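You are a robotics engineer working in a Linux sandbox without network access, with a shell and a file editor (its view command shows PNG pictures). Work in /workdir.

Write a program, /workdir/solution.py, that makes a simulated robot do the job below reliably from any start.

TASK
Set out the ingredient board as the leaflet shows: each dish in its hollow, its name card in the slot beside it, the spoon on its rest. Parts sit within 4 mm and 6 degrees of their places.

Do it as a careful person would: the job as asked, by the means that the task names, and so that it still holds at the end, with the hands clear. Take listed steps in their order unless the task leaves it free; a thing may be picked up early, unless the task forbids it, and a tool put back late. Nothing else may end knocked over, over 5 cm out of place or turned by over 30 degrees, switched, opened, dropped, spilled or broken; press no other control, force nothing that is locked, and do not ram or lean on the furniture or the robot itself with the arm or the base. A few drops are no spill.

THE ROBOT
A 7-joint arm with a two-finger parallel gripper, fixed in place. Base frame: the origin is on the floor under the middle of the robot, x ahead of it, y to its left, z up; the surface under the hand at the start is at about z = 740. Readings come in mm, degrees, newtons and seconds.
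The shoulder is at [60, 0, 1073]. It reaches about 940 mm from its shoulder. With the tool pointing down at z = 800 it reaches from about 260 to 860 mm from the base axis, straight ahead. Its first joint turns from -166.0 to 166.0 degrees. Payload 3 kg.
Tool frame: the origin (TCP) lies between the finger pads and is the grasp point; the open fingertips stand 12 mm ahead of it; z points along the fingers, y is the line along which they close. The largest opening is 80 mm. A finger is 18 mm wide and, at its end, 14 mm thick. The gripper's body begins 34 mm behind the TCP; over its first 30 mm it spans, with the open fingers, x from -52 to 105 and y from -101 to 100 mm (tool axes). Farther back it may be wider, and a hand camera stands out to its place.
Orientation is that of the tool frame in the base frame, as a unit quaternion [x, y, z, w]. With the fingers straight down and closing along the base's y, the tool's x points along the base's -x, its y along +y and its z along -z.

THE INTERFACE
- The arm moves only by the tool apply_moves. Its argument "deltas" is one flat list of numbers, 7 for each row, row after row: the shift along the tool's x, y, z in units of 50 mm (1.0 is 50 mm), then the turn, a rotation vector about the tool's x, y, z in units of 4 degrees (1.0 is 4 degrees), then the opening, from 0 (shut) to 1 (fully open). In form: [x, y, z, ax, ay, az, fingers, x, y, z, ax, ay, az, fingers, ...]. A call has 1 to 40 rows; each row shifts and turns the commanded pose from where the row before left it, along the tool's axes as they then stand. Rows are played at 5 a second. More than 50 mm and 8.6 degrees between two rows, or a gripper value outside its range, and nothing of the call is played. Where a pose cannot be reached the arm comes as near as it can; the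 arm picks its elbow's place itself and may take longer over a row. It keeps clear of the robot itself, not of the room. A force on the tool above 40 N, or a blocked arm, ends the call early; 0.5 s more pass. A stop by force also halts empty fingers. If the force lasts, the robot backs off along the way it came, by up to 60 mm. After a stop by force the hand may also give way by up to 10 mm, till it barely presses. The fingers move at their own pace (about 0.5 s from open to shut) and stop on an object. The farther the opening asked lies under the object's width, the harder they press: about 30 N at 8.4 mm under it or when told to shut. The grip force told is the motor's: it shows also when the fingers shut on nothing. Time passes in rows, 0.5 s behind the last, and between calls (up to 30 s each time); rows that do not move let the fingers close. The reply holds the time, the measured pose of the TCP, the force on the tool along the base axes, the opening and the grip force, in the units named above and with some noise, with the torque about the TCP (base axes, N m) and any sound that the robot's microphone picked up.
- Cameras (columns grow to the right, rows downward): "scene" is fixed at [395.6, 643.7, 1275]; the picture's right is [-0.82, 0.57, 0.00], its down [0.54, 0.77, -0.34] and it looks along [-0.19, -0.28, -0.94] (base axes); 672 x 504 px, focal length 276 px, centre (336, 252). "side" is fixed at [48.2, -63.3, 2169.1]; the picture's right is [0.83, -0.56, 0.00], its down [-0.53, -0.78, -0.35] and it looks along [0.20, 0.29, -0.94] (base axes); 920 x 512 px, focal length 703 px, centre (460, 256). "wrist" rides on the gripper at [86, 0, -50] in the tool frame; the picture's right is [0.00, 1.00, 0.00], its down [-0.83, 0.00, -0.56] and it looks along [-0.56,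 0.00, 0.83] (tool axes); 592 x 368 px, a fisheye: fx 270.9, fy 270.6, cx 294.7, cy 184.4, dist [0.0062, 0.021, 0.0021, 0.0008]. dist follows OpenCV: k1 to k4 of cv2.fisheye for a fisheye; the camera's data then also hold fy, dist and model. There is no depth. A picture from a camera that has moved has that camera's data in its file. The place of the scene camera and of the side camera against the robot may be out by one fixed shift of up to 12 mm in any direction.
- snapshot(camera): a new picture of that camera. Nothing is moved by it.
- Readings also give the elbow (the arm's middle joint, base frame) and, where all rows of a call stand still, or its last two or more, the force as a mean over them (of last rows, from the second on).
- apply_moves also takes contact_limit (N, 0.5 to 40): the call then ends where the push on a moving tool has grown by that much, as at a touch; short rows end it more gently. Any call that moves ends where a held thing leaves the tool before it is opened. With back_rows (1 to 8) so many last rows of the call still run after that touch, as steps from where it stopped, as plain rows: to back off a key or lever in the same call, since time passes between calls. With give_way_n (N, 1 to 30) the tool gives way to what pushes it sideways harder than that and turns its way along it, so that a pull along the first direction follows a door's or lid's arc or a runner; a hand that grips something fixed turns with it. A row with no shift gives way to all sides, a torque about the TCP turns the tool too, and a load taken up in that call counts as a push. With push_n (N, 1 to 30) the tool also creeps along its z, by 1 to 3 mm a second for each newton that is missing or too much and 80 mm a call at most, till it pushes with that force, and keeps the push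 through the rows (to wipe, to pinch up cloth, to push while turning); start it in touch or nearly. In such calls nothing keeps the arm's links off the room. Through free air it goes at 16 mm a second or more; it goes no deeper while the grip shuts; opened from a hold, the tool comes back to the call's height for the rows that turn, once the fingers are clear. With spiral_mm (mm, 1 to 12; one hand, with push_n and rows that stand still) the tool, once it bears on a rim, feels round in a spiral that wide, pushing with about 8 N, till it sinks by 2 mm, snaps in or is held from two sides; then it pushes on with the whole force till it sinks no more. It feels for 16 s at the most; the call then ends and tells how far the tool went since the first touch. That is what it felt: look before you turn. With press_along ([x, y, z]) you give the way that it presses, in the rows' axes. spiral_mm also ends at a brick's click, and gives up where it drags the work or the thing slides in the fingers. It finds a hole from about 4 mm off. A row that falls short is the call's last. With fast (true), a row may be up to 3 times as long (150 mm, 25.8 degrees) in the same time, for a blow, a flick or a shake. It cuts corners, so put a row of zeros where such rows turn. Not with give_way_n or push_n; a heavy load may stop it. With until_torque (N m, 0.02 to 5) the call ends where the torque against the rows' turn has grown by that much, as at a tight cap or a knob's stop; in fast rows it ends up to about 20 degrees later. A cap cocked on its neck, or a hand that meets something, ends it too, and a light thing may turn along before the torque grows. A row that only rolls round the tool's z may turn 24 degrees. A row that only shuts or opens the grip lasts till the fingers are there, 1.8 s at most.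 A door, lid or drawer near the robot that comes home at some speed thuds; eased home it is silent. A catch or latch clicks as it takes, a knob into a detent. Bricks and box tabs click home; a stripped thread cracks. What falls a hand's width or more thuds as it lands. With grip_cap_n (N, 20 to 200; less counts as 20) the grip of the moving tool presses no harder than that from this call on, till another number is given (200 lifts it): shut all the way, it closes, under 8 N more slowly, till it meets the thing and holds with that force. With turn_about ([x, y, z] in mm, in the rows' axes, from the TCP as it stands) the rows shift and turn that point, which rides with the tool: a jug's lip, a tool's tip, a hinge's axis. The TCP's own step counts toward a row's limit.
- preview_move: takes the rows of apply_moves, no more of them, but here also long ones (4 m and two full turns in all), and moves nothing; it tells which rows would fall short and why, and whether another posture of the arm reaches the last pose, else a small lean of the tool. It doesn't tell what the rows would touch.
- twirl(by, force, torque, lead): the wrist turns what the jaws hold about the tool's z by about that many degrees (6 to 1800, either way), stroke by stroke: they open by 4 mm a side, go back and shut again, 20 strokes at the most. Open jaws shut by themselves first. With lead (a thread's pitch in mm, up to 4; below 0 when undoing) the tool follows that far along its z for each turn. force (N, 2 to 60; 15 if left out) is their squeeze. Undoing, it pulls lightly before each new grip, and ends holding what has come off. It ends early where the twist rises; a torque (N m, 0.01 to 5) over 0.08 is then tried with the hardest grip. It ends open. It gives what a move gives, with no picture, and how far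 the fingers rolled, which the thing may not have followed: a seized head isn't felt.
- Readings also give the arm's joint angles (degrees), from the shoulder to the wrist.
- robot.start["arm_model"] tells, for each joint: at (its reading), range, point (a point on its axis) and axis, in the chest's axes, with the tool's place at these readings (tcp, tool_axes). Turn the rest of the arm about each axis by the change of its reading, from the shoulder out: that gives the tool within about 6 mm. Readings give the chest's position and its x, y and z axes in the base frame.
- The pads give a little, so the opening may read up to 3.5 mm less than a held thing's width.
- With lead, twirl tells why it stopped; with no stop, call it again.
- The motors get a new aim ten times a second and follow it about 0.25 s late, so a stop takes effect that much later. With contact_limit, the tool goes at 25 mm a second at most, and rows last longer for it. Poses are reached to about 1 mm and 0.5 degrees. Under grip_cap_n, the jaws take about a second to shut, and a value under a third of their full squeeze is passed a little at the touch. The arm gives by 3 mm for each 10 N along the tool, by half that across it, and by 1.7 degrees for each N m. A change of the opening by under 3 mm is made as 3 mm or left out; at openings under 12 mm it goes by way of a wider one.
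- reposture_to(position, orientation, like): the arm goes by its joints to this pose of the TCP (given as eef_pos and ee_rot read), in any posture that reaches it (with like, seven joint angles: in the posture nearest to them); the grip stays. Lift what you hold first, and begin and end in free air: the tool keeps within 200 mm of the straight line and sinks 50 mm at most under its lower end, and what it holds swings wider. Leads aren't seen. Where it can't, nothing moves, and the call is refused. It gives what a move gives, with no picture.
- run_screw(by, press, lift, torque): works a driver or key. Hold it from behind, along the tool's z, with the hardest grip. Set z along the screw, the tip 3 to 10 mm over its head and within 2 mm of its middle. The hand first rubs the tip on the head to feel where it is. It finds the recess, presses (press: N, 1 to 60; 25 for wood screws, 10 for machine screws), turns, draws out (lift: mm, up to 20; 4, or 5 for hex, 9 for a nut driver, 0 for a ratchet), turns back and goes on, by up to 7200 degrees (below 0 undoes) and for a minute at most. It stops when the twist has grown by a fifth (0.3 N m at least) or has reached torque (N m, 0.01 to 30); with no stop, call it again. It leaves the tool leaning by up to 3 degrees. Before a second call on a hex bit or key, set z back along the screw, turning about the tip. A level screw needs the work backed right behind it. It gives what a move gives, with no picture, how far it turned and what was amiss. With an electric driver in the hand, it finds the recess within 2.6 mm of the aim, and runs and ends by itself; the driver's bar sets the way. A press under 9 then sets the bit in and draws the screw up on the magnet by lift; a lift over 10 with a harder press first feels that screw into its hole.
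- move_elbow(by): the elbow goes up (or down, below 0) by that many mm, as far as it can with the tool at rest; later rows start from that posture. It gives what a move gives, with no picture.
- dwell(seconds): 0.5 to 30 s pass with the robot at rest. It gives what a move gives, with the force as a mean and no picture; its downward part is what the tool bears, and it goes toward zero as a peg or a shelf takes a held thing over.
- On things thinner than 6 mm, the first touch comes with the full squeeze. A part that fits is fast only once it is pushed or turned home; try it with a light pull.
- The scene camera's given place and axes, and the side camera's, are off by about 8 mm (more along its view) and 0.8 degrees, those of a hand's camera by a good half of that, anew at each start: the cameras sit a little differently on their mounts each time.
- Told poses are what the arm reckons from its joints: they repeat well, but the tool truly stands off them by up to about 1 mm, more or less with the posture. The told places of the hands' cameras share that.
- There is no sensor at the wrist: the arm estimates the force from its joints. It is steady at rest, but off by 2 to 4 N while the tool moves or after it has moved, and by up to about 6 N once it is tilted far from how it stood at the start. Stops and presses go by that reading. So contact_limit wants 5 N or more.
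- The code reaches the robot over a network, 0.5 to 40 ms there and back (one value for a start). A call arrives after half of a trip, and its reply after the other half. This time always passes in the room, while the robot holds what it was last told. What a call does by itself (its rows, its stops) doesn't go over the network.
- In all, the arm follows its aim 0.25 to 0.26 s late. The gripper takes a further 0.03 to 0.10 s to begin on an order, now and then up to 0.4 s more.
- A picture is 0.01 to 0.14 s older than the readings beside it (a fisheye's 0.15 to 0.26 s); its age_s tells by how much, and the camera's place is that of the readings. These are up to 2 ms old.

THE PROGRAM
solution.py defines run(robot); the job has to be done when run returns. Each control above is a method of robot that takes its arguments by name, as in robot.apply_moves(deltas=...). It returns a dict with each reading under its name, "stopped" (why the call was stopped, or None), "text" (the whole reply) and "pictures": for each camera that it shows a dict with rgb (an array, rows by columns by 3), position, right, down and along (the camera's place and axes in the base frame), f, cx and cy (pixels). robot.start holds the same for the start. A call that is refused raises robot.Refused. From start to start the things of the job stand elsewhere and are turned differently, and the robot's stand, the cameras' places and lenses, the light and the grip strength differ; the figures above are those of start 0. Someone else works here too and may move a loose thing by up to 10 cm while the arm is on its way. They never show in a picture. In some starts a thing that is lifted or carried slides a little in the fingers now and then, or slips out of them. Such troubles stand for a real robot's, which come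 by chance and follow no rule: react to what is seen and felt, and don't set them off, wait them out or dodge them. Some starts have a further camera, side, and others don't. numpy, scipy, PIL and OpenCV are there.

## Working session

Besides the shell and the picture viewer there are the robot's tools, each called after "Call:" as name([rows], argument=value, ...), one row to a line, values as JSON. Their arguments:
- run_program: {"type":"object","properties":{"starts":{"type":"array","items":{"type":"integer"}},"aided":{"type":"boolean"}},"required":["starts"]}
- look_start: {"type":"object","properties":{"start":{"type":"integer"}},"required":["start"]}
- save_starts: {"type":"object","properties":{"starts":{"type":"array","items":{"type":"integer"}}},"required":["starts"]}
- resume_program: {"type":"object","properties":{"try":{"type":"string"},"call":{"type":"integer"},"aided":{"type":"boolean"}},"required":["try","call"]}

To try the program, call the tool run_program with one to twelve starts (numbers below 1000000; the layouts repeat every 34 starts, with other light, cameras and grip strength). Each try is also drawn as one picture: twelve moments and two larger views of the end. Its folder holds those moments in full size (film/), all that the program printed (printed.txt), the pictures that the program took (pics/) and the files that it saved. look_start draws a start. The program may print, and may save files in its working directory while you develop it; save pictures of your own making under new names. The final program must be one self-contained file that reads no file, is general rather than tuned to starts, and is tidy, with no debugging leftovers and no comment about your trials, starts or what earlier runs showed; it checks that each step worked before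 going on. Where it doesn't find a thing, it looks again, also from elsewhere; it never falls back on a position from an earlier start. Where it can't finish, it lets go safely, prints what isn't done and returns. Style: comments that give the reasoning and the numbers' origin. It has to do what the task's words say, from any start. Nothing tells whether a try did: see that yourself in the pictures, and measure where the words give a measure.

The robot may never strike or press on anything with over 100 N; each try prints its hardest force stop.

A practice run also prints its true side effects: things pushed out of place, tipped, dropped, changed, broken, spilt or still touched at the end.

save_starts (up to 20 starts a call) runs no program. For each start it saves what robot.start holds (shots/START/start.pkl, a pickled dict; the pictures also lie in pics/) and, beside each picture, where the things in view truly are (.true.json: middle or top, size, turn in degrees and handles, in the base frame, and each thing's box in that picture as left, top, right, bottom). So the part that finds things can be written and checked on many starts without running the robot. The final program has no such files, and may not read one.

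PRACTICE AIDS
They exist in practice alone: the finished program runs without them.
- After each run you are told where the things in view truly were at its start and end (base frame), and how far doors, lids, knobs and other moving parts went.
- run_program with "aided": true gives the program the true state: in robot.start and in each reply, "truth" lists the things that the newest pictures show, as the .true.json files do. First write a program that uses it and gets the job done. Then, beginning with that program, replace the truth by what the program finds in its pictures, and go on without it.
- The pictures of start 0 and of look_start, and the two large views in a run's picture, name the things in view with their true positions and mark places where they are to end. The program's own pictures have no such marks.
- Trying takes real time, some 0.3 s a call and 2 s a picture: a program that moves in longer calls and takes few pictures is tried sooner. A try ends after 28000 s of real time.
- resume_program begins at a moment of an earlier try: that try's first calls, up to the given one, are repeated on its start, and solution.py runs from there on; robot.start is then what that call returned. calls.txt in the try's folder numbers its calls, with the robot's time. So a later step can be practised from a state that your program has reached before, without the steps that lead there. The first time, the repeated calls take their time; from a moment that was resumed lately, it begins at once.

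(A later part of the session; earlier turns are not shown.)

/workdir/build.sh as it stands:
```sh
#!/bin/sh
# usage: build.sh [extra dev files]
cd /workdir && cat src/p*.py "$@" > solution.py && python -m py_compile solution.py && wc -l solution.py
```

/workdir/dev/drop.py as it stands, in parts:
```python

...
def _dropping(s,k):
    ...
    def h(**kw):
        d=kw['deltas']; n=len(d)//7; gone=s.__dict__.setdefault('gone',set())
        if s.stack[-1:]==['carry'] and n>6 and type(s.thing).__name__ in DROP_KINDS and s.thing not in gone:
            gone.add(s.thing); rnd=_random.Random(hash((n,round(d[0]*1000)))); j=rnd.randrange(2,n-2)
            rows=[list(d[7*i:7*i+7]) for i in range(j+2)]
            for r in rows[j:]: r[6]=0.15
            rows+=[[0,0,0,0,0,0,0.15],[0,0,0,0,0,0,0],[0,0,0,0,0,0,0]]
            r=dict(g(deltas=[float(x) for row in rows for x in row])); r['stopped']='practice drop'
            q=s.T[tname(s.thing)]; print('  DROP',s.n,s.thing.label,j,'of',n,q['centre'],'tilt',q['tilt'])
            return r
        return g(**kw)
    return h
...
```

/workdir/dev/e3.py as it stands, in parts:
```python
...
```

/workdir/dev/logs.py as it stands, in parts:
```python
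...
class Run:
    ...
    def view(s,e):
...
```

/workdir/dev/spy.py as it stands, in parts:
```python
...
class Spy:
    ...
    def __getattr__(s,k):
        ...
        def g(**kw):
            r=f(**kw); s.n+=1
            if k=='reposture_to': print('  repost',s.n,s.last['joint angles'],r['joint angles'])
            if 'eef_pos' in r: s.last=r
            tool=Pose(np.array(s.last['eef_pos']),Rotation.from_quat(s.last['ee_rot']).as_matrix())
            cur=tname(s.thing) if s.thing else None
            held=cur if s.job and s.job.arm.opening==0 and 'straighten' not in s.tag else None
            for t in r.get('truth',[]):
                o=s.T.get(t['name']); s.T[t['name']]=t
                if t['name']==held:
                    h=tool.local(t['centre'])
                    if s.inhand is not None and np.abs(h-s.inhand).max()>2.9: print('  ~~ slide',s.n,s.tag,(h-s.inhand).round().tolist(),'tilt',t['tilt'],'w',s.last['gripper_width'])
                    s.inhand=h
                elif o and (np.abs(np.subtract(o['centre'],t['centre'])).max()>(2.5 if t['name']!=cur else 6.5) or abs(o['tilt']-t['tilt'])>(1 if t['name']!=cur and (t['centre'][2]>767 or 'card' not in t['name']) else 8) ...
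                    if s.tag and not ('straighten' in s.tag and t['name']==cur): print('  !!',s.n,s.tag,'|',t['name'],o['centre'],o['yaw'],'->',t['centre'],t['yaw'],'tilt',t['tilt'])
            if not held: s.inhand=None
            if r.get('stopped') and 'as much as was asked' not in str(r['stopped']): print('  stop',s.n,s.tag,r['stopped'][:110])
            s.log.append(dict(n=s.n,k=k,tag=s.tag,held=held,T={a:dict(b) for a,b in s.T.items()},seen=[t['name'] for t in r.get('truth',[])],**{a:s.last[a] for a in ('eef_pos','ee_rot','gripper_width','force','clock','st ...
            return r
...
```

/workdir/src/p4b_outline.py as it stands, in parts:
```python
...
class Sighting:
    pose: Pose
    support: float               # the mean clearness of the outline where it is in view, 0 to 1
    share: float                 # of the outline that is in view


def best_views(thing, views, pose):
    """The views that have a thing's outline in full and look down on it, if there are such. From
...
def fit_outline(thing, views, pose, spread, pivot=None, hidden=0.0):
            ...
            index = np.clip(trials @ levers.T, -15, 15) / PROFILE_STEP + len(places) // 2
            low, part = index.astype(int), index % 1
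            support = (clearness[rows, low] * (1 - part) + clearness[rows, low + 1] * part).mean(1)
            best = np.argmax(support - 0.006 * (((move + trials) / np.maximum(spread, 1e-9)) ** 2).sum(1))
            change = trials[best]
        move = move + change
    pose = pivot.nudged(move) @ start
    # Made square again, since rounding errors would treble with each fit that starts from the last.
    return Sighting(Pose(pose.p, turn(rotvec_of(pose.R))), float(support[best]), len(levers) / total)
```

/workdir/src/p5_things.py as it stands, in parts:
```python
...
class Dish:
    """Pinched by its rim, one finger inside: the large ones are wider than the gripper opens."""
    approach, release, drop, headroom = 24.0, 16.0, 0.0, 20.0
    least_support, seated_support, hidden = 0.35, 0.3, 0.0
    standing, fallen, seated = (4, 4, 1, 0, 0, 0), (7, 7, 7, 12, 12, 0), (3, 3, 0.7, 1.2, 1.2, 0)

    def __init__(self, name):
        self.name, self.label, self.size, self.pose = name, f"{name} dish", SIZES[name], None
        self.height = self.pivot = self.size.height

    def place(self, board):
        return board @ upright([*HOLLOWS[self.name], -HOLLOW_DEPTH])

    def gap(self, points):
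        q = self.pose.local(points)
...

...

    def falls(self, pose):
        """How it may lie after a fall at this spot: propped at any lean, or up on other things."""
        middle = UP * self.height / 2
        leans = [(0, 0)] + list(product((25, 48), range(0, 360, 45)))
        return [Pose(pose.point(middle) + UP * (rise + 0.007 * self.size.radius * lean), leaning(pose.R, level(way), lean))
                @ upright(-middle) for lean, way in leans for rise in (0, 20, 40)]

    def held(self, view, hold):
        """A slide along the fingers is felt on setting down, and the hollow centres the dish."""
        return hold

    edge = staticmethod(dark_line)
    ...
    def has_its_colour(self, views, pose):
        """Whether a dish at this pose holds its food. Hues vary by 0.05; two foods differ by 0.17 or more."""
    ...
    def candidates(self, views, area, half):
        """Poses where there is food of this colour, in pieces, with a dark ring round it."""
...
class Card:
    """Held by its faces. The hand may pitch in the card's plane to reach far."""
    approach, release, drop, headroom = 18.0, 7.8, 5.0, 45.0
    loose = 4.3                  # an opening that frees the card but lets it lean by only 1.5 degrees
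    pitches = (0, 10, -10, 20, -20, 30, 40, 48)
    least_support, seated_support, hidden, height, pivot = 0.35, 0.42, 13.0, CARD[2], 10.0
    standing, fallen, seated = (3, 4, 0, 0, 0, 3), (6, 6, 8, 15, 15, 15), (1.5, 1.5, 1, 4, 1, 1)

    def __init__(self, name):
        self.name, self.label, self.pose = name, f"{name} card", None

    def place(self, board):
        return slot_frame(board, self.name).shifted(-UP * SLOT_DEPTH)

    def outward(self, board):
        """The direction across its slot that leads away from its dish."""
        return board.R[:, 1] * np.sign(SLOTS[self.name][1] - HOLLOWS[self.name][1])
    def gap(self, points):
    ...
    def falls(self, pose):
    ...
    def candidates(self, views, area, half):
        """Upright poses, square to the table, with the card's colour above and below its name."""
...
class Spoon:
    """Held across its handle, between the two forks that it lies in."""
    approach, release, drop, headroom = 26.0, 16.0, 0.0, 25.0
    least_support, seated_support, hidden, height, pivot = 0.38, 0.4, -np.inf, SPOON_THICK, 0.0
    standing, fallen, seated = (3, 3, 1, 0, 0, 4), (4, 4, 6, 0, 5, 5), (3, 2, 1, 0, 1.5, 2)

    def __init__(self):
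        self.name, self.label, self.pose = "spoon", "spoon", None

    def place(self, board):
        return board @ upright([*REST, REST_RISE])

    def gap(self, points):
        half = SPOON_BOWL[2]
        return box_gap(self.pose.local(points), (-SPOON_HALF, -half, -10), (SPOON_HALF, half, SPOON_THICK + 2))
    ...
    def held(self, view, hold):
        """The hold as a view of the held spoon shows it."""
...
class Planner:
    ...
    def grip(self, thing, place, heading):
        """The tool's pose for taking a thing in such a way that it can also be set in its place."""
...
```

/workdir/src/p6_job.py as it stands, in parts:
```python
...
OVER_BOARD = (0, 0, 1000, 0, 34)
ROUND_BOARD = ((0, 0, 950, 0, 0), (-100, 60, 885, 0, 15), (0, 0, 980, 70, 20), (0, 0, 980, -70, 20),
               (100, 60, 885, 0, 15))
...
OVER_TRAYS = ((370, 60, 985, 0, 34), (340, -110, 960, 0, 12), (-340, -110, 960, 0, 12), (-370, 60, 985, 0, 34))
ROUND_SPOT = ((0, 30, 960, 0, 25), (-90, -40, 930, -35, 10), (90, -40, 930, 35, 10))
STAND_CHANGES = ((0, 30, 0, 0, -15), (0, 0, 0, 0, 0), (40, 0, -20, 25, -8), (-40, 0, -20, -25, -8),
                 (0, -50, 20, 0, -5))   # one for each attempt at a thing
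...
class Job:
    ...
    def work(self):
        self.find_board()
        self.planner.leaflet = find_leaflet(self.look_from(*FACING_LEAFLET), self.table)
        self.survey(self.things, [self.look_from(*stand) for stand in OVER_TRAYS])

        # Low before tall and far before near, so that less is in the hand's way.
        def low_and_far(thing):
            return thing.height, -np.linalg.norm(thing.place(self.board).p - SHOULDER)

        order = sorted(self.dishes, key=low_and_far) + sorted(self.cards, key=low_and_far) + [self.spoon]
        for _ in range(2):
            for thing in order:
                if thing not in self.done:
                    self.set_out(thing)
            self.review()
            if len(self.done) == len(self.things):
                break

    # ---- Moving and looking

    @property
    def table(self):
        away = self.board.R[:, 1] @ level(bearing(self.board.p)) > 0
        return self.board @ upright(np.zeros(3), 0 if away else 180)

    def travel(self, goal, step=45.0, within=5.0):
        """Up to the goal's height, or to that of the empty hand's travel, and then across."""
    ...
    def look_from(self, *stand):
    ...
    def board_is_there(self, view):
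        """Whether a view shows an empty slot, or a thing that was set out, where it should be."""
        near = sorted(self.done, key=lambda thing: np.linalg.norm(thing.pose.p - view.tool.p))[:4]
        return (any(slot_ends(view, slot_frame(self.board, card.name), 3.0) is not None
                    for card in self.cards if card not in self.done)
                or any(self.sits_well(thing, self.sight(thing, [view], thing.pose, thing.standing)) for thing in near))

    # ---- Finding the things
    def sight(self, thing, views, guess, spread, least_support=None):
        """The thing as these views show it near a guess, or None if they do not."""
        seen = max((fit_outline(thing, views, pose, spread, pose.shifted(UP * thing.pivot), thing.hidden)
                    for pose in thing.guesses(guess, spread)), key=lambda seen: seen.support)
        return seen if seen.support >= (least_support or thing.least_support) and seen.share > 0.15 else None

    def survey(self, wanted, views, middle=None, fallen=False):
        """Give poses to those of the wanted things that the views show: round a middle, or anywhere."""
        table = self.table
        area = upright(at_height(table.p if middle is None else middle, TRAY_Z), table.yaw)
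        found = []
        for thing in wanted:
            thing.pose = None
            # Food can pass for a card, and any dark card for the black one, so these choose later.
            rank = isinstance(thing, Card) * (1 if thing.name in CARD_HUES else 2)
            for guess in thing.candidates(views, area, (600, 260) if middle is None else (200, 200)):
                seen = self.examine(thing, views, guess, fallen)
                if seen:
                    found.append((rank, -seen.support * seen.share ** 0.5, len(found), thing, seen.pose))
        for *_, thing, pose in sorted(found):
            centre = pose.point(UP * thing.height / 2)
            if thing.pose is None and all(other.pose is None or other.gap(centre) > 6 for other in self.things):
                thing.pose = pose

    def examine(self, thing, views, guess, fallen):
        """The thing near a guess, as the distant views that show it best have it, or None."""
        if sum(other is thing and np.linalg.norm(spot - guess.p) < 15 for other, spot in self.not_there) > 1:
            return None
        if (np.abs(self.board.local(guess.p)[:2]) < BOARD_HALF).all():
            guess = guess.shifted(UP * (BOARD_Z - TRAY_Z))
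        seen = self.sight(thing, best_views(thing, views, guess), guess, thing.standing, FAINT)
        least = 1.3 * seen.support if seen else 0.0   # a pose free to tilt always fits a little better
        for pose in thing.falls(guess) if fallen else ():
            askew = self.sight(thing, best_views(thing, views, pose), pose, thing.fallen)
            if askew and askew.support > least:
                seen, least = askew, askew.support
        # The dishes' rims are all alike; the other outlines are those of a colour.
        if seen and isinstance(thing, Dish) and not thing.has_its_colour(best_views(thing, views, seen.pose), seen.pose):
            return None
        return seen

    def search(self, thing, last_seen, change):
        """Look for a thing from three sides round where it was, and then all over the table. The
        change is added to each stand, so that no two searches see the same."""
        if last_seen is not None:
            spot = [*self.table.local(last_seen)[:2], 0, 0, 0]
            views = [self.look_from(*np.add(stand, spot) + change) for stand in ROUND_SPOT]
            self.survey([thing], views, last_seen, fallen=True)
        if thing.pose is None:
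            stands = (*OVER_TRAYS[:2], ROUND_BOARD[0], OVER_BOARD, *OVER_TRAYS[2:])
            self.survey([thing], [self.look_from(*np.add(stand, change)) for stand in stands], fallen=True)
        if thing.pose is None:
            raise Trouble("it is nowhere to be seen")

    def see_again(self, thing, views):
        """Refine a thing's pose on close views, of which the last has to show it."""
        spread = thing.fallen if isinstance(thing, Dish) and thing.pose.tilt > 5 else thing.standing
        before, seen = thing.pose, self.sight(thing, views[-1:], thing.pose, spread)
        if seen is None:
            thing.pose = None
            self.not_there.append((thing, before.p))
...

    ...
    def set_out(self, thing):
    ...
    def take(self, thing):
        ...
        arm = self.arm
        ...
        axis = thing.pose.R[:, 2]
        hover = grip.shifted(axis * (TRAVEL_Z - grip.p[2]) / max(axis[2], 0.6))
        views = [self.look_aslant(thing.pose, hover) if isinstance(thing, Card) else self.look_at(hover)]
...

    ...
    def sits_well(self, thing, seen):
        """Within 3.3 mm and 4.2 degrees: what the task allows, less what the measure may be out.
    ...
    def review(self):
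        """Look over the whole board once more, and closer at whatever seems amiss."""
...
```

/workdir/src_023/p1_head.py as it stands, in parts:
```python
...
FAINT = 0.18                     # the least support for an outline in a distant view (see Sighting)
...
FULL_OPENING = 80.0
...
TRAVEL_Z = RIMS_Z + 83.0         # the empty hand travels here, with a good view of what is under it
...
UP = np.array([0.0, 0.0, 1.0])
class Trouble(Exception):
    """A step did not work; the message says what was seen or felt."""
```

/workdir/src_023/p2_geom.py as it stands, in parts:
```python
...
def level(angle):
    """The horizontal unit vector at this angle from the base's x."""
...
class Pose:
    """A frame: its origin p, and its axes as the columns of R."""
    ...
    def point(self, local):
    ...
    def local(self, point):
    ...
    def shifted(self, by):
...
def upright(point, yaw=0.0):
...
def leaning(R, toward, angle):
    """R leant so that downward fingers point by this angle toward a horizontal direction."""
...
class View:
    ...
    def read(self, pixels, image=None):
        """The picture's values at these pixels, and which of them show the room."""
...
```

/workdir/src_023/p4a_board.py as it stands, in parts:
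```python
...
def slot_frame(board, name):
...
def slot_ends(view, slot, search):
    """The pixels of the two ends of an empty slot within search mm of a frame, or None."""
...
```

View /workdir/v/s.png

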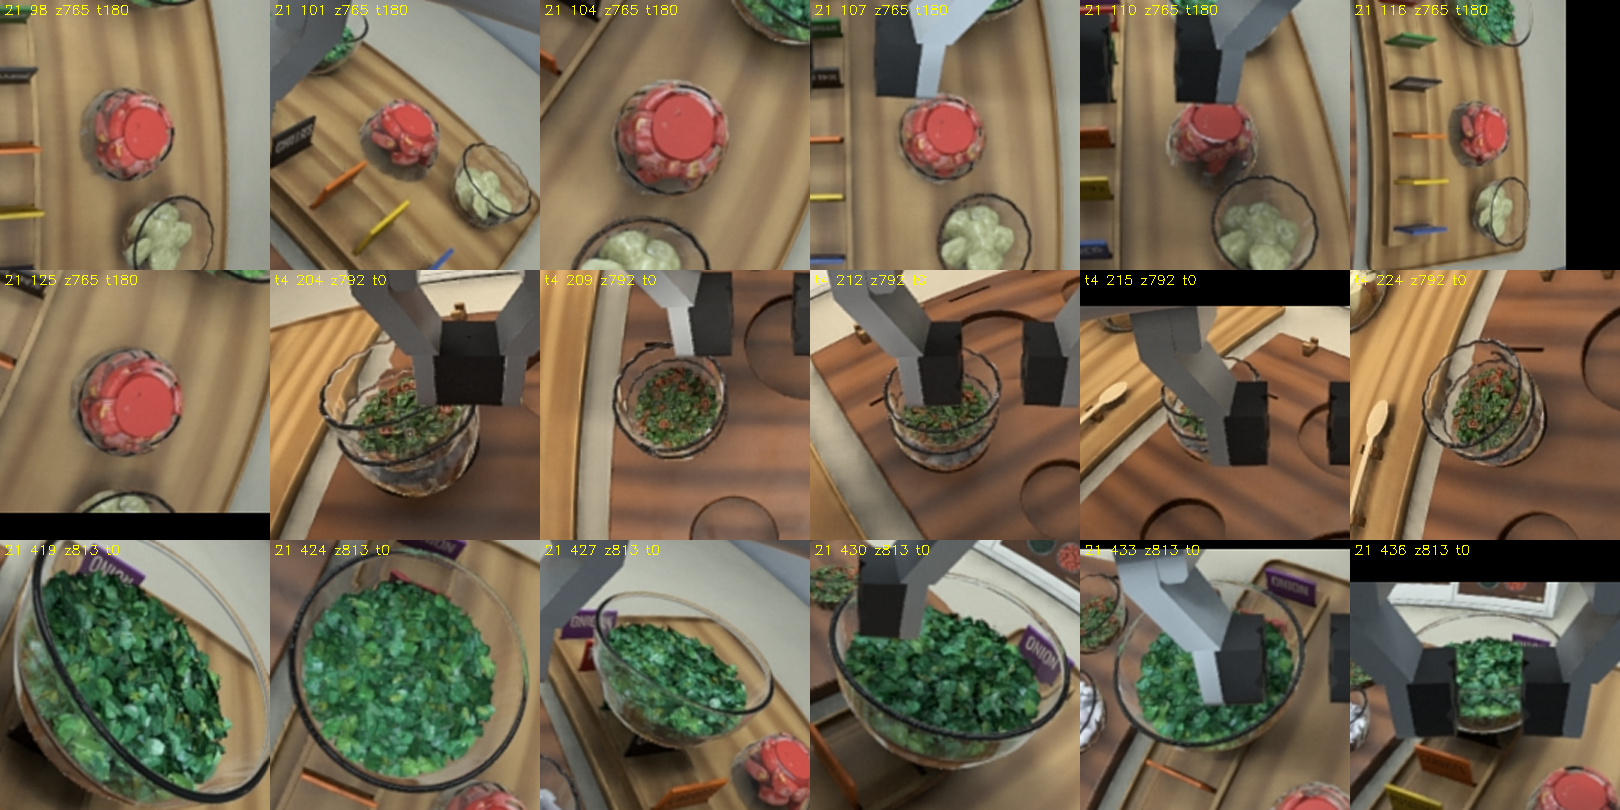

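```bash
cd /workdir; python - <<'E'
p='src/p5_things.py'; s=open(p).read()
a=s.index("    def falls(self, pose):\n        \"\"\"How it may lie"); b=s.index("    def held(self, view, hold):\n        \"\"\"A slide along")
s=s[:a]+'''    def falls(self, pose):
        """How it may lie after a fall at this spot: propped by its foot at any lean."""
        middle = UP * self.height / 2
        return [Pose(pose.point(middle), leaning(pose.R, level(way), lean)) @ upright(-middle)
                for lean, way in [(0, 0), *product((25, 48), range(0, 360, 45))]]

    def clashes(self, pose, other):
        """Whether another thing rules this pose out. A fallen dish can sit inside another."""
        return isinstance(other, Dish) and np.linalg.norm(other.pose.p - pose.p) < 15

'''+s[b:]
s=s.replace('''    def falls(self, pose):
        return [pose]
''','''    def falls(self, pose):
        return [pose]

    def clashes(self, pose, other):
        return other.gap(pose.point(UP * self.height / 2)) < 6
''')
s=s.replace('''    standing, fallen, seated = (4, 4, 1, 0, 0, 0), (7, 7, 7, 12, 12, 0), (3, 3, 0.7, 1.2, 1.2, 0)
''','''    standing, fallen, seated = (4, 4, 1, 0, 0, 0), (7, 7, 7, 12, 12, 0), (3, 3, 0.7, 1.2, 1.2, 0)
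    perches = (0, 20, 40)
''')
s=s.replace('''(1.5, 1.5, 1, 4, 1, 1)
''','''(1.5, 1.5, 1, 4, 1, 1)
    perches = (0,)
''')
s=s.replace('''(3, 2, 1, 0, 1.5, 2)
''','''(3, 2, 1, 0, 1.5, 2)
    perches = (0, 20, 40)
''')
open(p,'w').write(s)

p='src/p6_job.py'; s=open(p).read()
s=s.replace('''            for guess in thing.candidates(views, area, (600, 260) if middle is None else (200, 200)):
                seen = self.examine(thing, views, guess, fallen)
                if seen:
                    found.append((rank, -seen.support * seen.share ** 0.5, len(found), thing, seen.pose))
        for *_, thing, pose in sorted(found):
            centre = pose.point(UP * thing.height / 2)
            if thing.pose is None and all(other.pose is None or other.gap(centre) > 6 for other in self.things):
                thing.pose = pose
''','''            for rise in thing.perches if fallen else (0,):
                for guess in thing.candidates(views, area.shifted(UP * rise), half):
                    seen = self.examine(thing, views, guess, fallen)
                    if seen:
                        found.append((rank, -seen.support * seen.share ** 0.5, len(found), thing, seen.pose))
        for *_, thing, pose in sorted(found):
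            if thing.pose is None and not any(other.pose and thing.clashes(pose, other) for other in self.things):
                thing.pose = pose
''')
s=s.replace('''        found = []
        for thing in wanted:''','''        half, found = (600, 260) if middle is None else (200, 200), []
        for thing in wanted:''')
s=s.replace('''        near = sorted(self.done, key=lambda thing: np.linalg.norm(thing.pose.p - view.tool.p))[:4]
        return (any(slot_ends(view, slot_frame(self.board, card.name), 3.0) is not None
                    for card in self.cards if card not in self.done)
                or any(self.sits_well(thing, self.sight(thing, [view], thing.pose, thing.standing)) for thing in near))
''','''        places = {thing: thing.place(self.board) for thing in self.done}
        near = sorted(places, key=lambda thing: np.linalg.norm(places[thing].p - view.tool.p))[:4]
        return (any(slot_ends(view, slot_frame(self.board, card.name), 3.0) is not None
                    for card in self.cards if card not in self.done)
                or any(self.sits_well(thing, self.sight(thing, [view], places[thing], thing.standing)) for thing in near))
''')
a=s.index("        order = sorted(self.dishes"); b=s.index("    # ---- Moving and looking")
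s=s[:a]+'''        order = sorted(self.dishes, key=low_and_far) + sorted(self.cards, key=low_and_far) + [self.spoon]
        turns = dict.fromkeys(order, 3)
        # The dishes are reviewed before the cards go in, since those leave little room to mend them.
        for stage in (order[:len(self.dishes)], order):
            while left := [thing for thing in stage if thing not in self.done and turns[thing]]:
                for thing in left:
                    turns[thing] -= 1
                    self.set_out(thing)
                self.review()

'''+s[b:]
s=s.replace('''        hover = grip.shifted(axis * (TRAVEL_Z - grip.p[2]) / max(axis[2], 0.6))''','''        hover = grip.shifted(axis * max(TRAVEL_Z - grip.p[2], 50.0) / max(axis[2], 0.6))''')
open(p,'w').write(s)
E
cd dev; sed -i 's/round(np.linalg.norm(s.pose.point(UP\*t.height\/2)-q\[.centre.\]),1))/int(np.linalg.norm(s.pose.point(UP*t.height\/2)-q["centre"])))/; s/\[:4\]$/[:2]/; s/ {rec} / {[r for r in rec if r[3]>8]} {max([r for r in rec if r[3]<=8]+[(0,)])} /' e41.py; time python e41.py 024,023_start59 dish
```

```text
024_start12 52 tomato dish true tilt 0 z 779.0 -> [ 1.8 -3.  -2.6] 11 [(0.38, 1.0, 24, 24)] (0.7, 1.0, 11, 4) 17s
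024_start12 98 chilli dish true tilt 25 z 777.0 -> [ 0.8 -0.4 -1.5] 27 [] (0.58, 0.93, 27, 1) 16s
024_start12 145 ginger dish true tilt 0 z 779.0 -> [ 0.  -0.7 -1.9] 3 [(0.35, 1.0, 37, 37)] (0.61, 0.9, 3, 1) 11s
024_start12 191 onion dish true tilt 0 z 779.0 -> [ 0.2 -0.3 -1. ] 0 [(0.36, 1.0, 48, 10), (0.38, 1.0, 67, 28)] (0.48, 1.0, 0, 1) 13s
024_start12 237 potato dish true tilt 26 z 799.0 -> [-5.8 -7.9  3.6] 32 [(0.7, 1.0, 32, 10), (0.53, 0.82, 43, 21)] (0.57, 1.0, 34, 8) 19s
024_start12 283 fenugreek dish true tilt 0 z 785.0 -> [10.2 -0.6  7.4] 49 [(0.47, 0.85, 49, 12), (0.37, 0.78, 54, 36)] (0.45, 0.78, 0, 0) 7s
024_start12 328 carrot dish true tilt 7 z 783.0 -> [ 0.5 -0.6 -0.2] 7 [(0.49, 0.92, 27, 220)] (0.82, 0.92, 7, 0) 9s
024_start21 52 chilli dish true tilt 0 z 779.0 -> [ 0.9 -1.  -1.1] 1 [] (0.66, 0.94, 1, 1) 16s
024_start21 98 tomato dish true tilt 180 z 765.0 -> None [] (0,) 17s
024_start21 125 tomato dish true tilt 180 z 765.0 -> None [] (0,) 15s
024_start21 222 onion dish true tilt 20 z 776.0 -> [-0.2  0.1 -1.9] 22 [(0.44, 1.0, 40, 31)] (0.71, 0.96, 22, 1) 10s
024_start21 269 ginger dish true tilt 0 z 779.0 -> [-0.3 -0.1 -3.3] 3 [(0.45, 1.0, 20, 18), (0.43, 1.0, 26, 57)] (0.75, 1.0, 3, 3) 10s
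024_start21 316 potato dish true tilt 0 z 771.0 -> [-0.  -0.8 -0.1] 0 [(0.39, 0.35, 45, 32), (0.64, 0.36, 43, 44)] (0.69, 0.41, 0, 0) 8s
024_start21 362 carrot dish true tilt 10 z 780.0 -> [-0.5 -0.   1.1] 11 [(0.41, 1.0, 27, 19), (0.47, 0.88, 22, 42), (0.42, 0.92, 34, 32)] (0.89, 1.0, 11, 1) 7s
024_start21 399 fenugreek dish true tilt 0 z 771.0 -> [-0.5 -0.2  0.3] 0 [(0.4, 0.76, 14, 36)] (0.71, 0.79, 0, 0) 6s
024_start21 424 fenugreek dish true tilt 0 z 813.0 -> [ 0.3 -0.3 -1.6] 0 [] (0.62, 0.88, 0, 1) 13s
024_start21 451 fenugreek dish true tilt 0 z 813.0 -> [ 0.4 -0.4 -1.6] 0 [(0.37, 1.0, 10, 47), (0.18, 0.81, 0, 25)] (0.48, 0.82, 0, 1) 13s
024_start21 463 fenugreek dish true tilt 0 z 813.0 -> [-0.4 -0.1 -1.1] 0 [] (0.64, 0.75, 0, 1) 16s
024_start21 504 tomato dish true tilt 180 z 765.0 -> None [] (0,) 19s
024_start21 531 tomato dish true tilt 180 z 765.0 -> None [] (0,) 18s
024_start4 52 ginger dish true tilt 0 z 765.0 -> [ 0.3 -0.2 -1.5] 0 [(0.2, 1.0, 0, 181), (0.26, 1.0, 0, 162)] (0.64, 1.0, 0, 1) 9s
024_start4 69 ginger dish true tilt 0 z 765.0 -> [-0.4 -0.1 -1. ] 0 [(0.5, 1.0, 16, 13), (0.38, 0.22, 50, 132)] (0.66, 0.99, 0, 1) 11s
024_start4 115 onion dish true tilt 19 z 772.0 -> [-0.4  0.6 -1.4] 20 [(0.37, 1.0, 51, 30)] (0.79, 1.0, 20, 1) 12s
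024_start4 162 tomato dish true tilt 0 z 765.0 -> [-0.  -0.3 -2.7] 2 [(0.44, 0.83, 31, 22)] (0.7, 0.89, 2, 2) 10s
024_start4 209 chilli dish true tilt 0 z 792.0 -> [-0.  -0.7 -1.4] 2 [] (0.64, 0.74, 2, 1) 19s
024_start4 236 chilli dish true tilt 0 z 792.0 -> [ 9.8  0.4 -2.7] 48 [(0.65, 0.74, 48, 10)] (0.66, 0.71, 26, 8) 14s
024_start4 333 fenugreek dish true tilt 0 z 771.0 -> [-0.6 -0.2  0.7] 1 [] (0.67, 0.94, 1, 0) 19s
024_start4 379 carrot dish true tilt 0 z 771.0 -> [ 5.3 -2.3  3. ] 29 [(0.56, 0.79, 18, 40), (0.45, 0.88, 37, 34)] (0.89, 0.89, 29, 6) 10s
024_start4 425 potato dish true tilt 9 z 781.0 -> [-0.9  0.8 -0.5] 9 [(0.62, 0.81, 19, 17), (0.4, 1.0, 56, 178), (0.63, 0.81, 38, 23)] (0.67, 0.83, 9, 1) 7s
024_start4 466 chilli dish true tilt 0 z 792.0 -> None [] (0,) 16s
024_start4 493 chilli dish true tilt 0 z 792.0 -> None [] (0,) 14s
024_start59 52 tomato dish true tilt 24 z 777.0 -> [-5.9 -8.3 26.3] 27 [(0.41, 0.93, 27, 28)] (0,) 12s
024_start59 117 chilli dish true tilt 19 z 775.0 -> [ 0.7 -0.7 -1.3] 22 [(0.44, 1.0, 13, 47)] (0.65, 0.94, 22, 1) 12s
024_start59 164 ginger dish true tilt 21 z 778.0 -> [-0.8 -0.2 -1.9] 21 [(0.41, 0.62, 34, 259)] (0.81, 1.0, 22, 1) 9s
024_start59 211 onion dish true tilt 0 z 779.0 -> [ 6.8 -9.4  7.3] 57 [(0.67, 1.0, 57, 13), (0.38, 0.58, 38, 247)] (0.6, 0.97, 0, 1) 11s
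024_start59 257 potato dish true tilt 0 z 771.0 -> [-0.3 -1.4 -0.1] 1 [(0.36, 0.81, 42, 274), (0.38, 0.82, 12, 61), (0.58, 1.0, 42, 283)] (0.64, 0.98, 1, 1) 16s
024_start59 303 fenugreek dish true tilt 9 z 784.0 -> [-1.  -1.4 -0.7] 9 [(0.45, 1.0, 54, 22)] (0.56, 0.89, 9, 1) 11s
024_start59 348 carrot dish true tilt 16 z 785.0 -> [ 0.1 -2.3  0.1] 12 [(0.52, 1.0, 27, 28)] (0.86, 1.0, 12, 2) 10s
023_start59 107 onion dish true tilt 0 z 765.0 -> [ 0.1 -1.2 -1.5] 0 [(0.49, 1.0, 50, 14), (0.37, 1.0, 34, 32)] (0.68, 0.97, 0, 1) 10s
023_start59 174 fenugreek dish true tilt 46 z 790.0 -> [-0.7 -2.1 -1.1] 45 [(0.39, 0.76, 43, 13)] (0.41, 0.76, 45, 2) 11s
023_start59 201 fenugreek dish true tilt 46 z 790.0 -> [-0.9 -2.1 -0.4] 46 [] (0.46, 0.9, 46, 2) 8s
023_start59 595 fenugreek dish true tilt 34 z 788.0 -> [-1.5 -0.8  0.3] 34 [(0.39, 1.0, 31, 10)] (0.54, 1.0, 34, 1) 8s
023_start59 622 fenugreek dish true tilt 34 z 788.0 -> [-0.  -1.1 -6.6] 33 [] (0.38, 0.76, 33, 6) 6s
real	4m35.603s
user	8m39.012s
sys	0m1.202s
```

```bash
cd /workdir; python - <<'E'
p='src/p6_job.py'; s=open(p).read()
a=s.index("        seen = self.sight(thing, best_views(thing, views, guess), guess, thing.standing, FAINT)")
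b=s.index("    def search(self")
s=s[:a]+'''        views = best_views(thing, views, guess)
        seen = self.sight(thing, views, guess, thing.standing, FAINT)
        least = 1.3 * seen.support if seen else FAINT   # a pose free to tilt always fits a little better
        for pose in thing.falls(guess) if fallen else ():
            askew = self.sight(thing, views, pose, thing.fallen, least)
            if askew:
                seen, least = askew, askew.support
        # The dishes' rims are all alike; the other outlines are those of a colour.
        return seen if seen and (not isinstance(thing, Dish) or thing.has_its_colour(views, seen.pose)) else None

'''+s[b:]
s=s.replace("-seen.support * seen.share ** 0.5, len(found)","-seen.support * seen.views ** 0.5, len(found)")
s=s.replace("and seen.share > 0.15 else None","and seen.views > 0.15 * len(views) else None")
open(p,'w').write(s)
p='src/p4b_outline.py'; s=open(p).read()
s=s.replace("    share: float                 # of the outline that is in view","    views: float                 # how many whole outlines the views show between them")
s=s.replace("float(support[best]), len(levers) / total)","float(support[best]), len(views) * len(levers) / total)")
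open(p,'w').write(s)
E
cd dev; sed -i 's/s\.share/s.views/g' e41.py e3.py; time python e41.py 024,023_start59 dish
```

```text
024_start12 52 tomato dish true tilt 0 z 779.0 -> [ 0.6 -0.  -1.2] 0 [(0.38, 1.0, 24, 24)] (0.6, 1.75, 0, 1) 15s
024_start12 98 chilli dish true tilt 25 z 777.0 -> [ 0.8 -0.4 -1.5] 27 [] (0.58, 1.86, 27, 1) 16s
024_start12 145 ginger dish true tilt 0 z 779.0 -> [ 0.6 -0.  -1. ] 0 [(0.19, 1.18, 47, 165), (0.32, 1.56, 32, 39)] (0.61, 1.79, 3, 1) 14s
024_start12 191 onion dish true tilt 0 z 779.0 -> [ 0.2 -0.3 -1. ] 0 [(0.2, 0.86, 36, 272), (0.24, 2.93, 18, 10), (0.24, 0.72, 36, 244)] (0.48, 3.0, 0, 1) 17s
024_start12 237 potato dish true tilt 26 z 799.0 -> [0.5 0.1 0.3] 26 [(0.21, 1.86, 39, 41), (0.22, 2.76, 0, 29), (0.18, 2.67, 18, 41)] (0.57, 2.88, 26, 0) 21s
024_start12 283 fenugreek dish true tilt 0 z 785.0 -> [ 0.5 -0.6 -0.2] 0 [(0.42, 0.61, 47, 30), (0.47, 0.85, 49, 12), (0.37, 0.78, 54, 36)] (0.45, 1.57, 0, 0) 5s
024_start12 328 carrot dish true tilt 7 z 783.0 -> [ 0.5 -0.6 -0.2] 7 [(0.3, 0.68, 56, 39), (0.32, 0.89, 39, 16), (0.49, 0.92, 27, 220), (0.2, 2.31, 42, 50)] (0.82, 0.92, 7, 0) 8s
024_start21 52 chilli dish true tilt 0 z 779.0 -> [ 0.9 -1.  -1.1] 1 [] (0.66, 1.89, 1, 1) 11s
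024_start21 98 tomato dish true tilt 180 z 765.0 -> None [] (0,) 20s
024_start21 125 tomato dish true tilt 180 z 765.0 -> [-5.8  0.  31.3] 33 [(0.22, 3.0, 33, 31)] (0,) 19s
024_start21 222 onion dish true tilt 20 z 776.0 -> [-0.2  0.1 -1.9] 22 [] (0.71, 1.92, 22, 1) 13s
024_start21 269 ginger dish true tilt 0 z 779.0 -> [-0.3 -0.1 -3.3] 3 [(0.45, 1.0, 20, 18), (0.43, 1.0, 26, 57)] (0.75, 1.0, 3, 3) 11s
024_start21 316 potato dish true tilt 0 z 771.0 -> [-0.  -0.8 -0.1] 0 [(0.22, 1.49, 51, 48), (0.27, 1.17, 39, 34), (0.32, 0.65, 54, 39), (0.49, 0.97, 43, 44), (0.26, 0.74, 42, 77), (0.28, 0.69, 25, 58)] (0.69, 1.24, 0, 0) 10s
024_start21 362 carrot dish true tilt 10 z 780.0 -> [-0.5  0.2  0.2] 10 [(0.41, 1.0, 27, 19), (0.24, 1.0, 51, 48), (0.36, 1.61, 12, 13), (0.42, 0.92, 34, 32), (0.23, 1.0, 58, 62)] (0.89, 1.0, 25, 7) 6s
024_start21 399 fenugreek dish true tilt 0 z 771.0 -> [-0.5 -0.2  0.3] 0 [(0.48, 0.58, 47, 57)] (0.71, 0.79, 0, 0) 5s
024_start21 424 fenugreek dish true tilt 0 z 813.0 -> [ 0.3 -0.3 -1.6] 0 [(0.48, 0.99, 32, 9)] (0.62, 1.75, 0, 1) 16s
024_start21 451 fenugreek dish true tilt 0 z 813.0 -> [ 0.4 -0.4 -1.6] 0 [(0.28, 1.53, 13, 42), (0.38, 0.49, 33, 121), (0.3, 1.39, 10, 12), (0.21, 1.68, 29, 55)] (0.48, 0.82, 0, 1) 13s
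024_start21 463 fenugreek dish true tilt 0 z 813.0 -> [-0.4 -0.1 -1.1] 0 [(0.24, 2.49, 25, 29), (0.27, 2.29, 13, 11)] (0.64, 2.25, 0, 1) 19s
024_start21 504 tomato dish true tilt 180 z 765.0 -> None [] (0,) 19s
024_start21 531 tomato dish true tilt 180 z 765.0 -> None [] (0,) 23s
024_start4 52 ginger dish true tilt 0 z 765.0 -> [ 0.3 -0.2 -1.5] 0 [(0.27, 0.94, 13, 177), (0.26, 1.0, 0, 162)] (0.64, 2.0, 0, 1) 9s
024_start4 69 ginger dish true tilt 0 z 765.0 -> [-0.4 -0.1 -1. ] 0 [(0.3, 2.85, 17, 13)] (0.66, 2.96, 0, 1) 13s
024_start4 115 onion dish true tilt 19 z 772.0 -> [-0.3  0.6 -1. ] 20 [(0.23, 2.69, 54, 36)] (0.68, 2.85, 20, 1) 12s
024_start4 162 tomato dish true tilt 0 z 765.0 -> [-0.  -0.3 -2.7] 2 [(0.44, 0.83, 31, 22)] (0.7, 0.89, 2, 2) 9s
024_start4 209 chilli dish true tilt 0 z 792.0 -> [-0.  -0.7 -1.4] 2 [] (0.64, 0.74, 2, 1) 18s
024_start4 236 chilli dish true tilt 0 z 792.0 -> [ 0.8  0.2 -1. ] 1 [] (0.58, 0.67, 18, 5) 17s
024_start4 333 fenugreek dish true tilt 0 z 771.0 -> [-0.6 -0.2  0.7] 1 [(0.29, 1.78, 13, 52)] (0.67, 1.88, 1, 0) 22s
024_start4 379 carrot dish true tilt 0 z 771.0 -> [-0.5  0.2  0.2] 0 [(0.26, 1.89, 57, 41), (0.22, 1.51, 52, 35), (0.56, 0.79, 18, 40), (0.45, 0.88, 37, 34), (0.19, 2.0, 56, 200)] (0.89, 0.89, 29, 6) 11s
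024_start4 425 potato dish true tilt 9 z 781.0 -> [-2.3 -9.1  1.5] 37 [(0.68, 0.86, 37, 9), (0.62, 0.81, 19, 17), (0.4, 2.0, 56, 178), (0.63, 0.81, 38, 23), (0.33, 0.85, 21, 57)] (0,) 8s
024_start4 466 chilli dish true tilt 0 z 792.0 -> [-257.8 -400.6  -30.8] 40 [(0.25, 2.0, 40, 477)] (0,) 16s
024_start4 493 chilli dish true tilt 0 z 792.0 -> [-257.1 -399.6  -29. ] 40 [(0.26, 2.0, 40, 476), (0.23, 2.0, 31, 288), (0.27, 1.71, 57, 267)] (0,) 17s
024_start59 52 tomato dish true tilt 24 z 777.0 -> [-0.3 -1.1 -1.7] 24 [(0.41, 0.93, 27, 28)] (0.67, 1.75, 24, 2) 12s
024_start59 117 chilli dish true tilt 19 z 775.0 -> [ 0.7 -0.7 -1.3] 22 [(0.44, 1.0, 13, 47)] (0.65, 1.88, 22, 1) 11s
024_start59 164 ginger dish true tilt 21 z 778.0 -> [-0.9 -0.1 -1.2] 22 [(0.21, 1.18, 6, 265)] (0.73, 3.0, 22, 1) 12s
024_start59 211 onion dish true tilt 0 z 779.0 -> [-0.5 -0.6 -1.1] 0 [(0.28, 2.72, 38, 25)] (0.6, 2.9, 0, 1) 12s
024_start59 257 potato dish true tilt 0 z 771.0 -> [-0.3 -1.4 -0.1] 1 [(0.23, 1.46, 15, 61), (0.58, 1.0, 42, 283)] (0.64, 1.96, 1, 1) 19s
024_start59 303 fenugreek dish true tilt 9 z 784.0 -> [-1.  -1.4 -0.7] 9 [(0.34, 1.76, 24, 18)] (0.56, 1.78, 9, 1) 14s
024_start59 348 carrot dish true tilt 16 z 785.0 -> [-0.9 -1.2 -0.1] 16 [(0.21, 1.75, 47, 32), (0.52, 1.0, 27, 28), (0.33, 1.0, 60, 46)] (0.86, 1.0, 12, 2) 12s
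023_start59 107 onion dish true tilt 0 z 765.0 -> [ 0.1 -1.2 -1.5] 0 [(0.26, 2.93, 28, 15), (0.23, 2.67, 32, 45)] (0.68, 2.92, 0, 1) 11s
023_start59 174 fenugreek dish true tilt 46 z 790.0 -> [  3.7  -1.3 -21. ] 42 [(0.2, 1.78, 42, 21)] (0,) 15s
023_start59 201 fenugreek dish true tilt 46 z 790.0 -> [-0.9 -1.9 -0.7] 46 [] (0.33, 2.79, 46, 2) 9s
023_start59 595 fenugreek dish true tilt 34 z 788.0 -> [-1.  -1.  -0.4] 34 [(0.21, 2.0, 35, 31)] (0.41, 2.0, 34, 1) 7s
023_start59 622 fenugreek dish true tilt 34 z 788.0 -> [-0.8 -0.9 -7.9] 31 [(0.2, 1.28, 38, 27)] (0.22, 1.78, 31, 8) 6s
real	4m56.500s
user	9m21.178s
sys	0m1.039s
```

```bash
cd /workdir; python - <<'E'
p='src/p6_job.py'; s=open(p).read()
a=s.index("    def search(self"); b=s.index("    def see_again")
s=s[:a]+'''    def look_round(self, spot, stands, change):
        over = [*self.table.local(spot)[:2], 0, 0, 0]
        return [self.look_from(*np.add(stand, over) + change) for stand in stands]

    def search(self, thing, last_seen, change):
        """Look for a thing from three sides round where it was, and then all over the table. The
        change is added to each stand, so that no two searches see the same."""
        self.arm.opening = FULL_OPENING
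        if last_seen is not None:
            views = self.look_round(last_seen, ROUND_SPOT, change)
            self.survey([thing], views, last_seen, fallen=True)
        if thing.pose is None:
            views = self.look_round(self.board.p, OVER_TABLE, change)
            self.survey([thing], views, fallen=True)
        if thing.pose is not None and thing.pose.tilt > 5:
            # From one side alone, a rim that leans to the camera looks like one that leans away.
            self.survey([thing], views + self.look_round(thing.pose.p, OVER_SPOT, change), thing.pose.p, fallen=True)
        if thing.pose is None:
            raise Trouble("it is nowhere to be seen")

'''+s[b:]
s=s.replace('''ROUND_SPOT = ((0, 30''','''OVER_TABLE = (*OVER_TRAYS[:2], ROUND_BOARD[0], OVER_BOARD, *OVER_TRAYS[2:])
ROUND_SPOT = ((0, 30''')
s=s.replace('''STAND_CHANGES = (''','''OVER_SPOT = ((60, 20, 975, 20, 28), (0, -40, 950, 0, 12), (-60, 20, 975, -20, 28))
STAND_CHANGES = (''')
open(p,'w').write(s)
E
sed -i "s/j=rnd.randrange(2,n-2)/j=rnd.randrange(2,min(n-2,10) if rnd.random()<.5 else n-2)/" dev/drop.py
python - <<'E'
p='/workdir/dev/spy.py'; s=open(p).read()
s=s.replace("if s.inhand is not None and np.abs(h-s.inhand).max()>2.9:","if s.inhand is not None and 2.9<np.abs(h-s.inhand).max()<30:")
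open(p,'w').write(s)
E
./build.sh dev/spy.py dev/drop.py
```

```text
1627 solution.py
```

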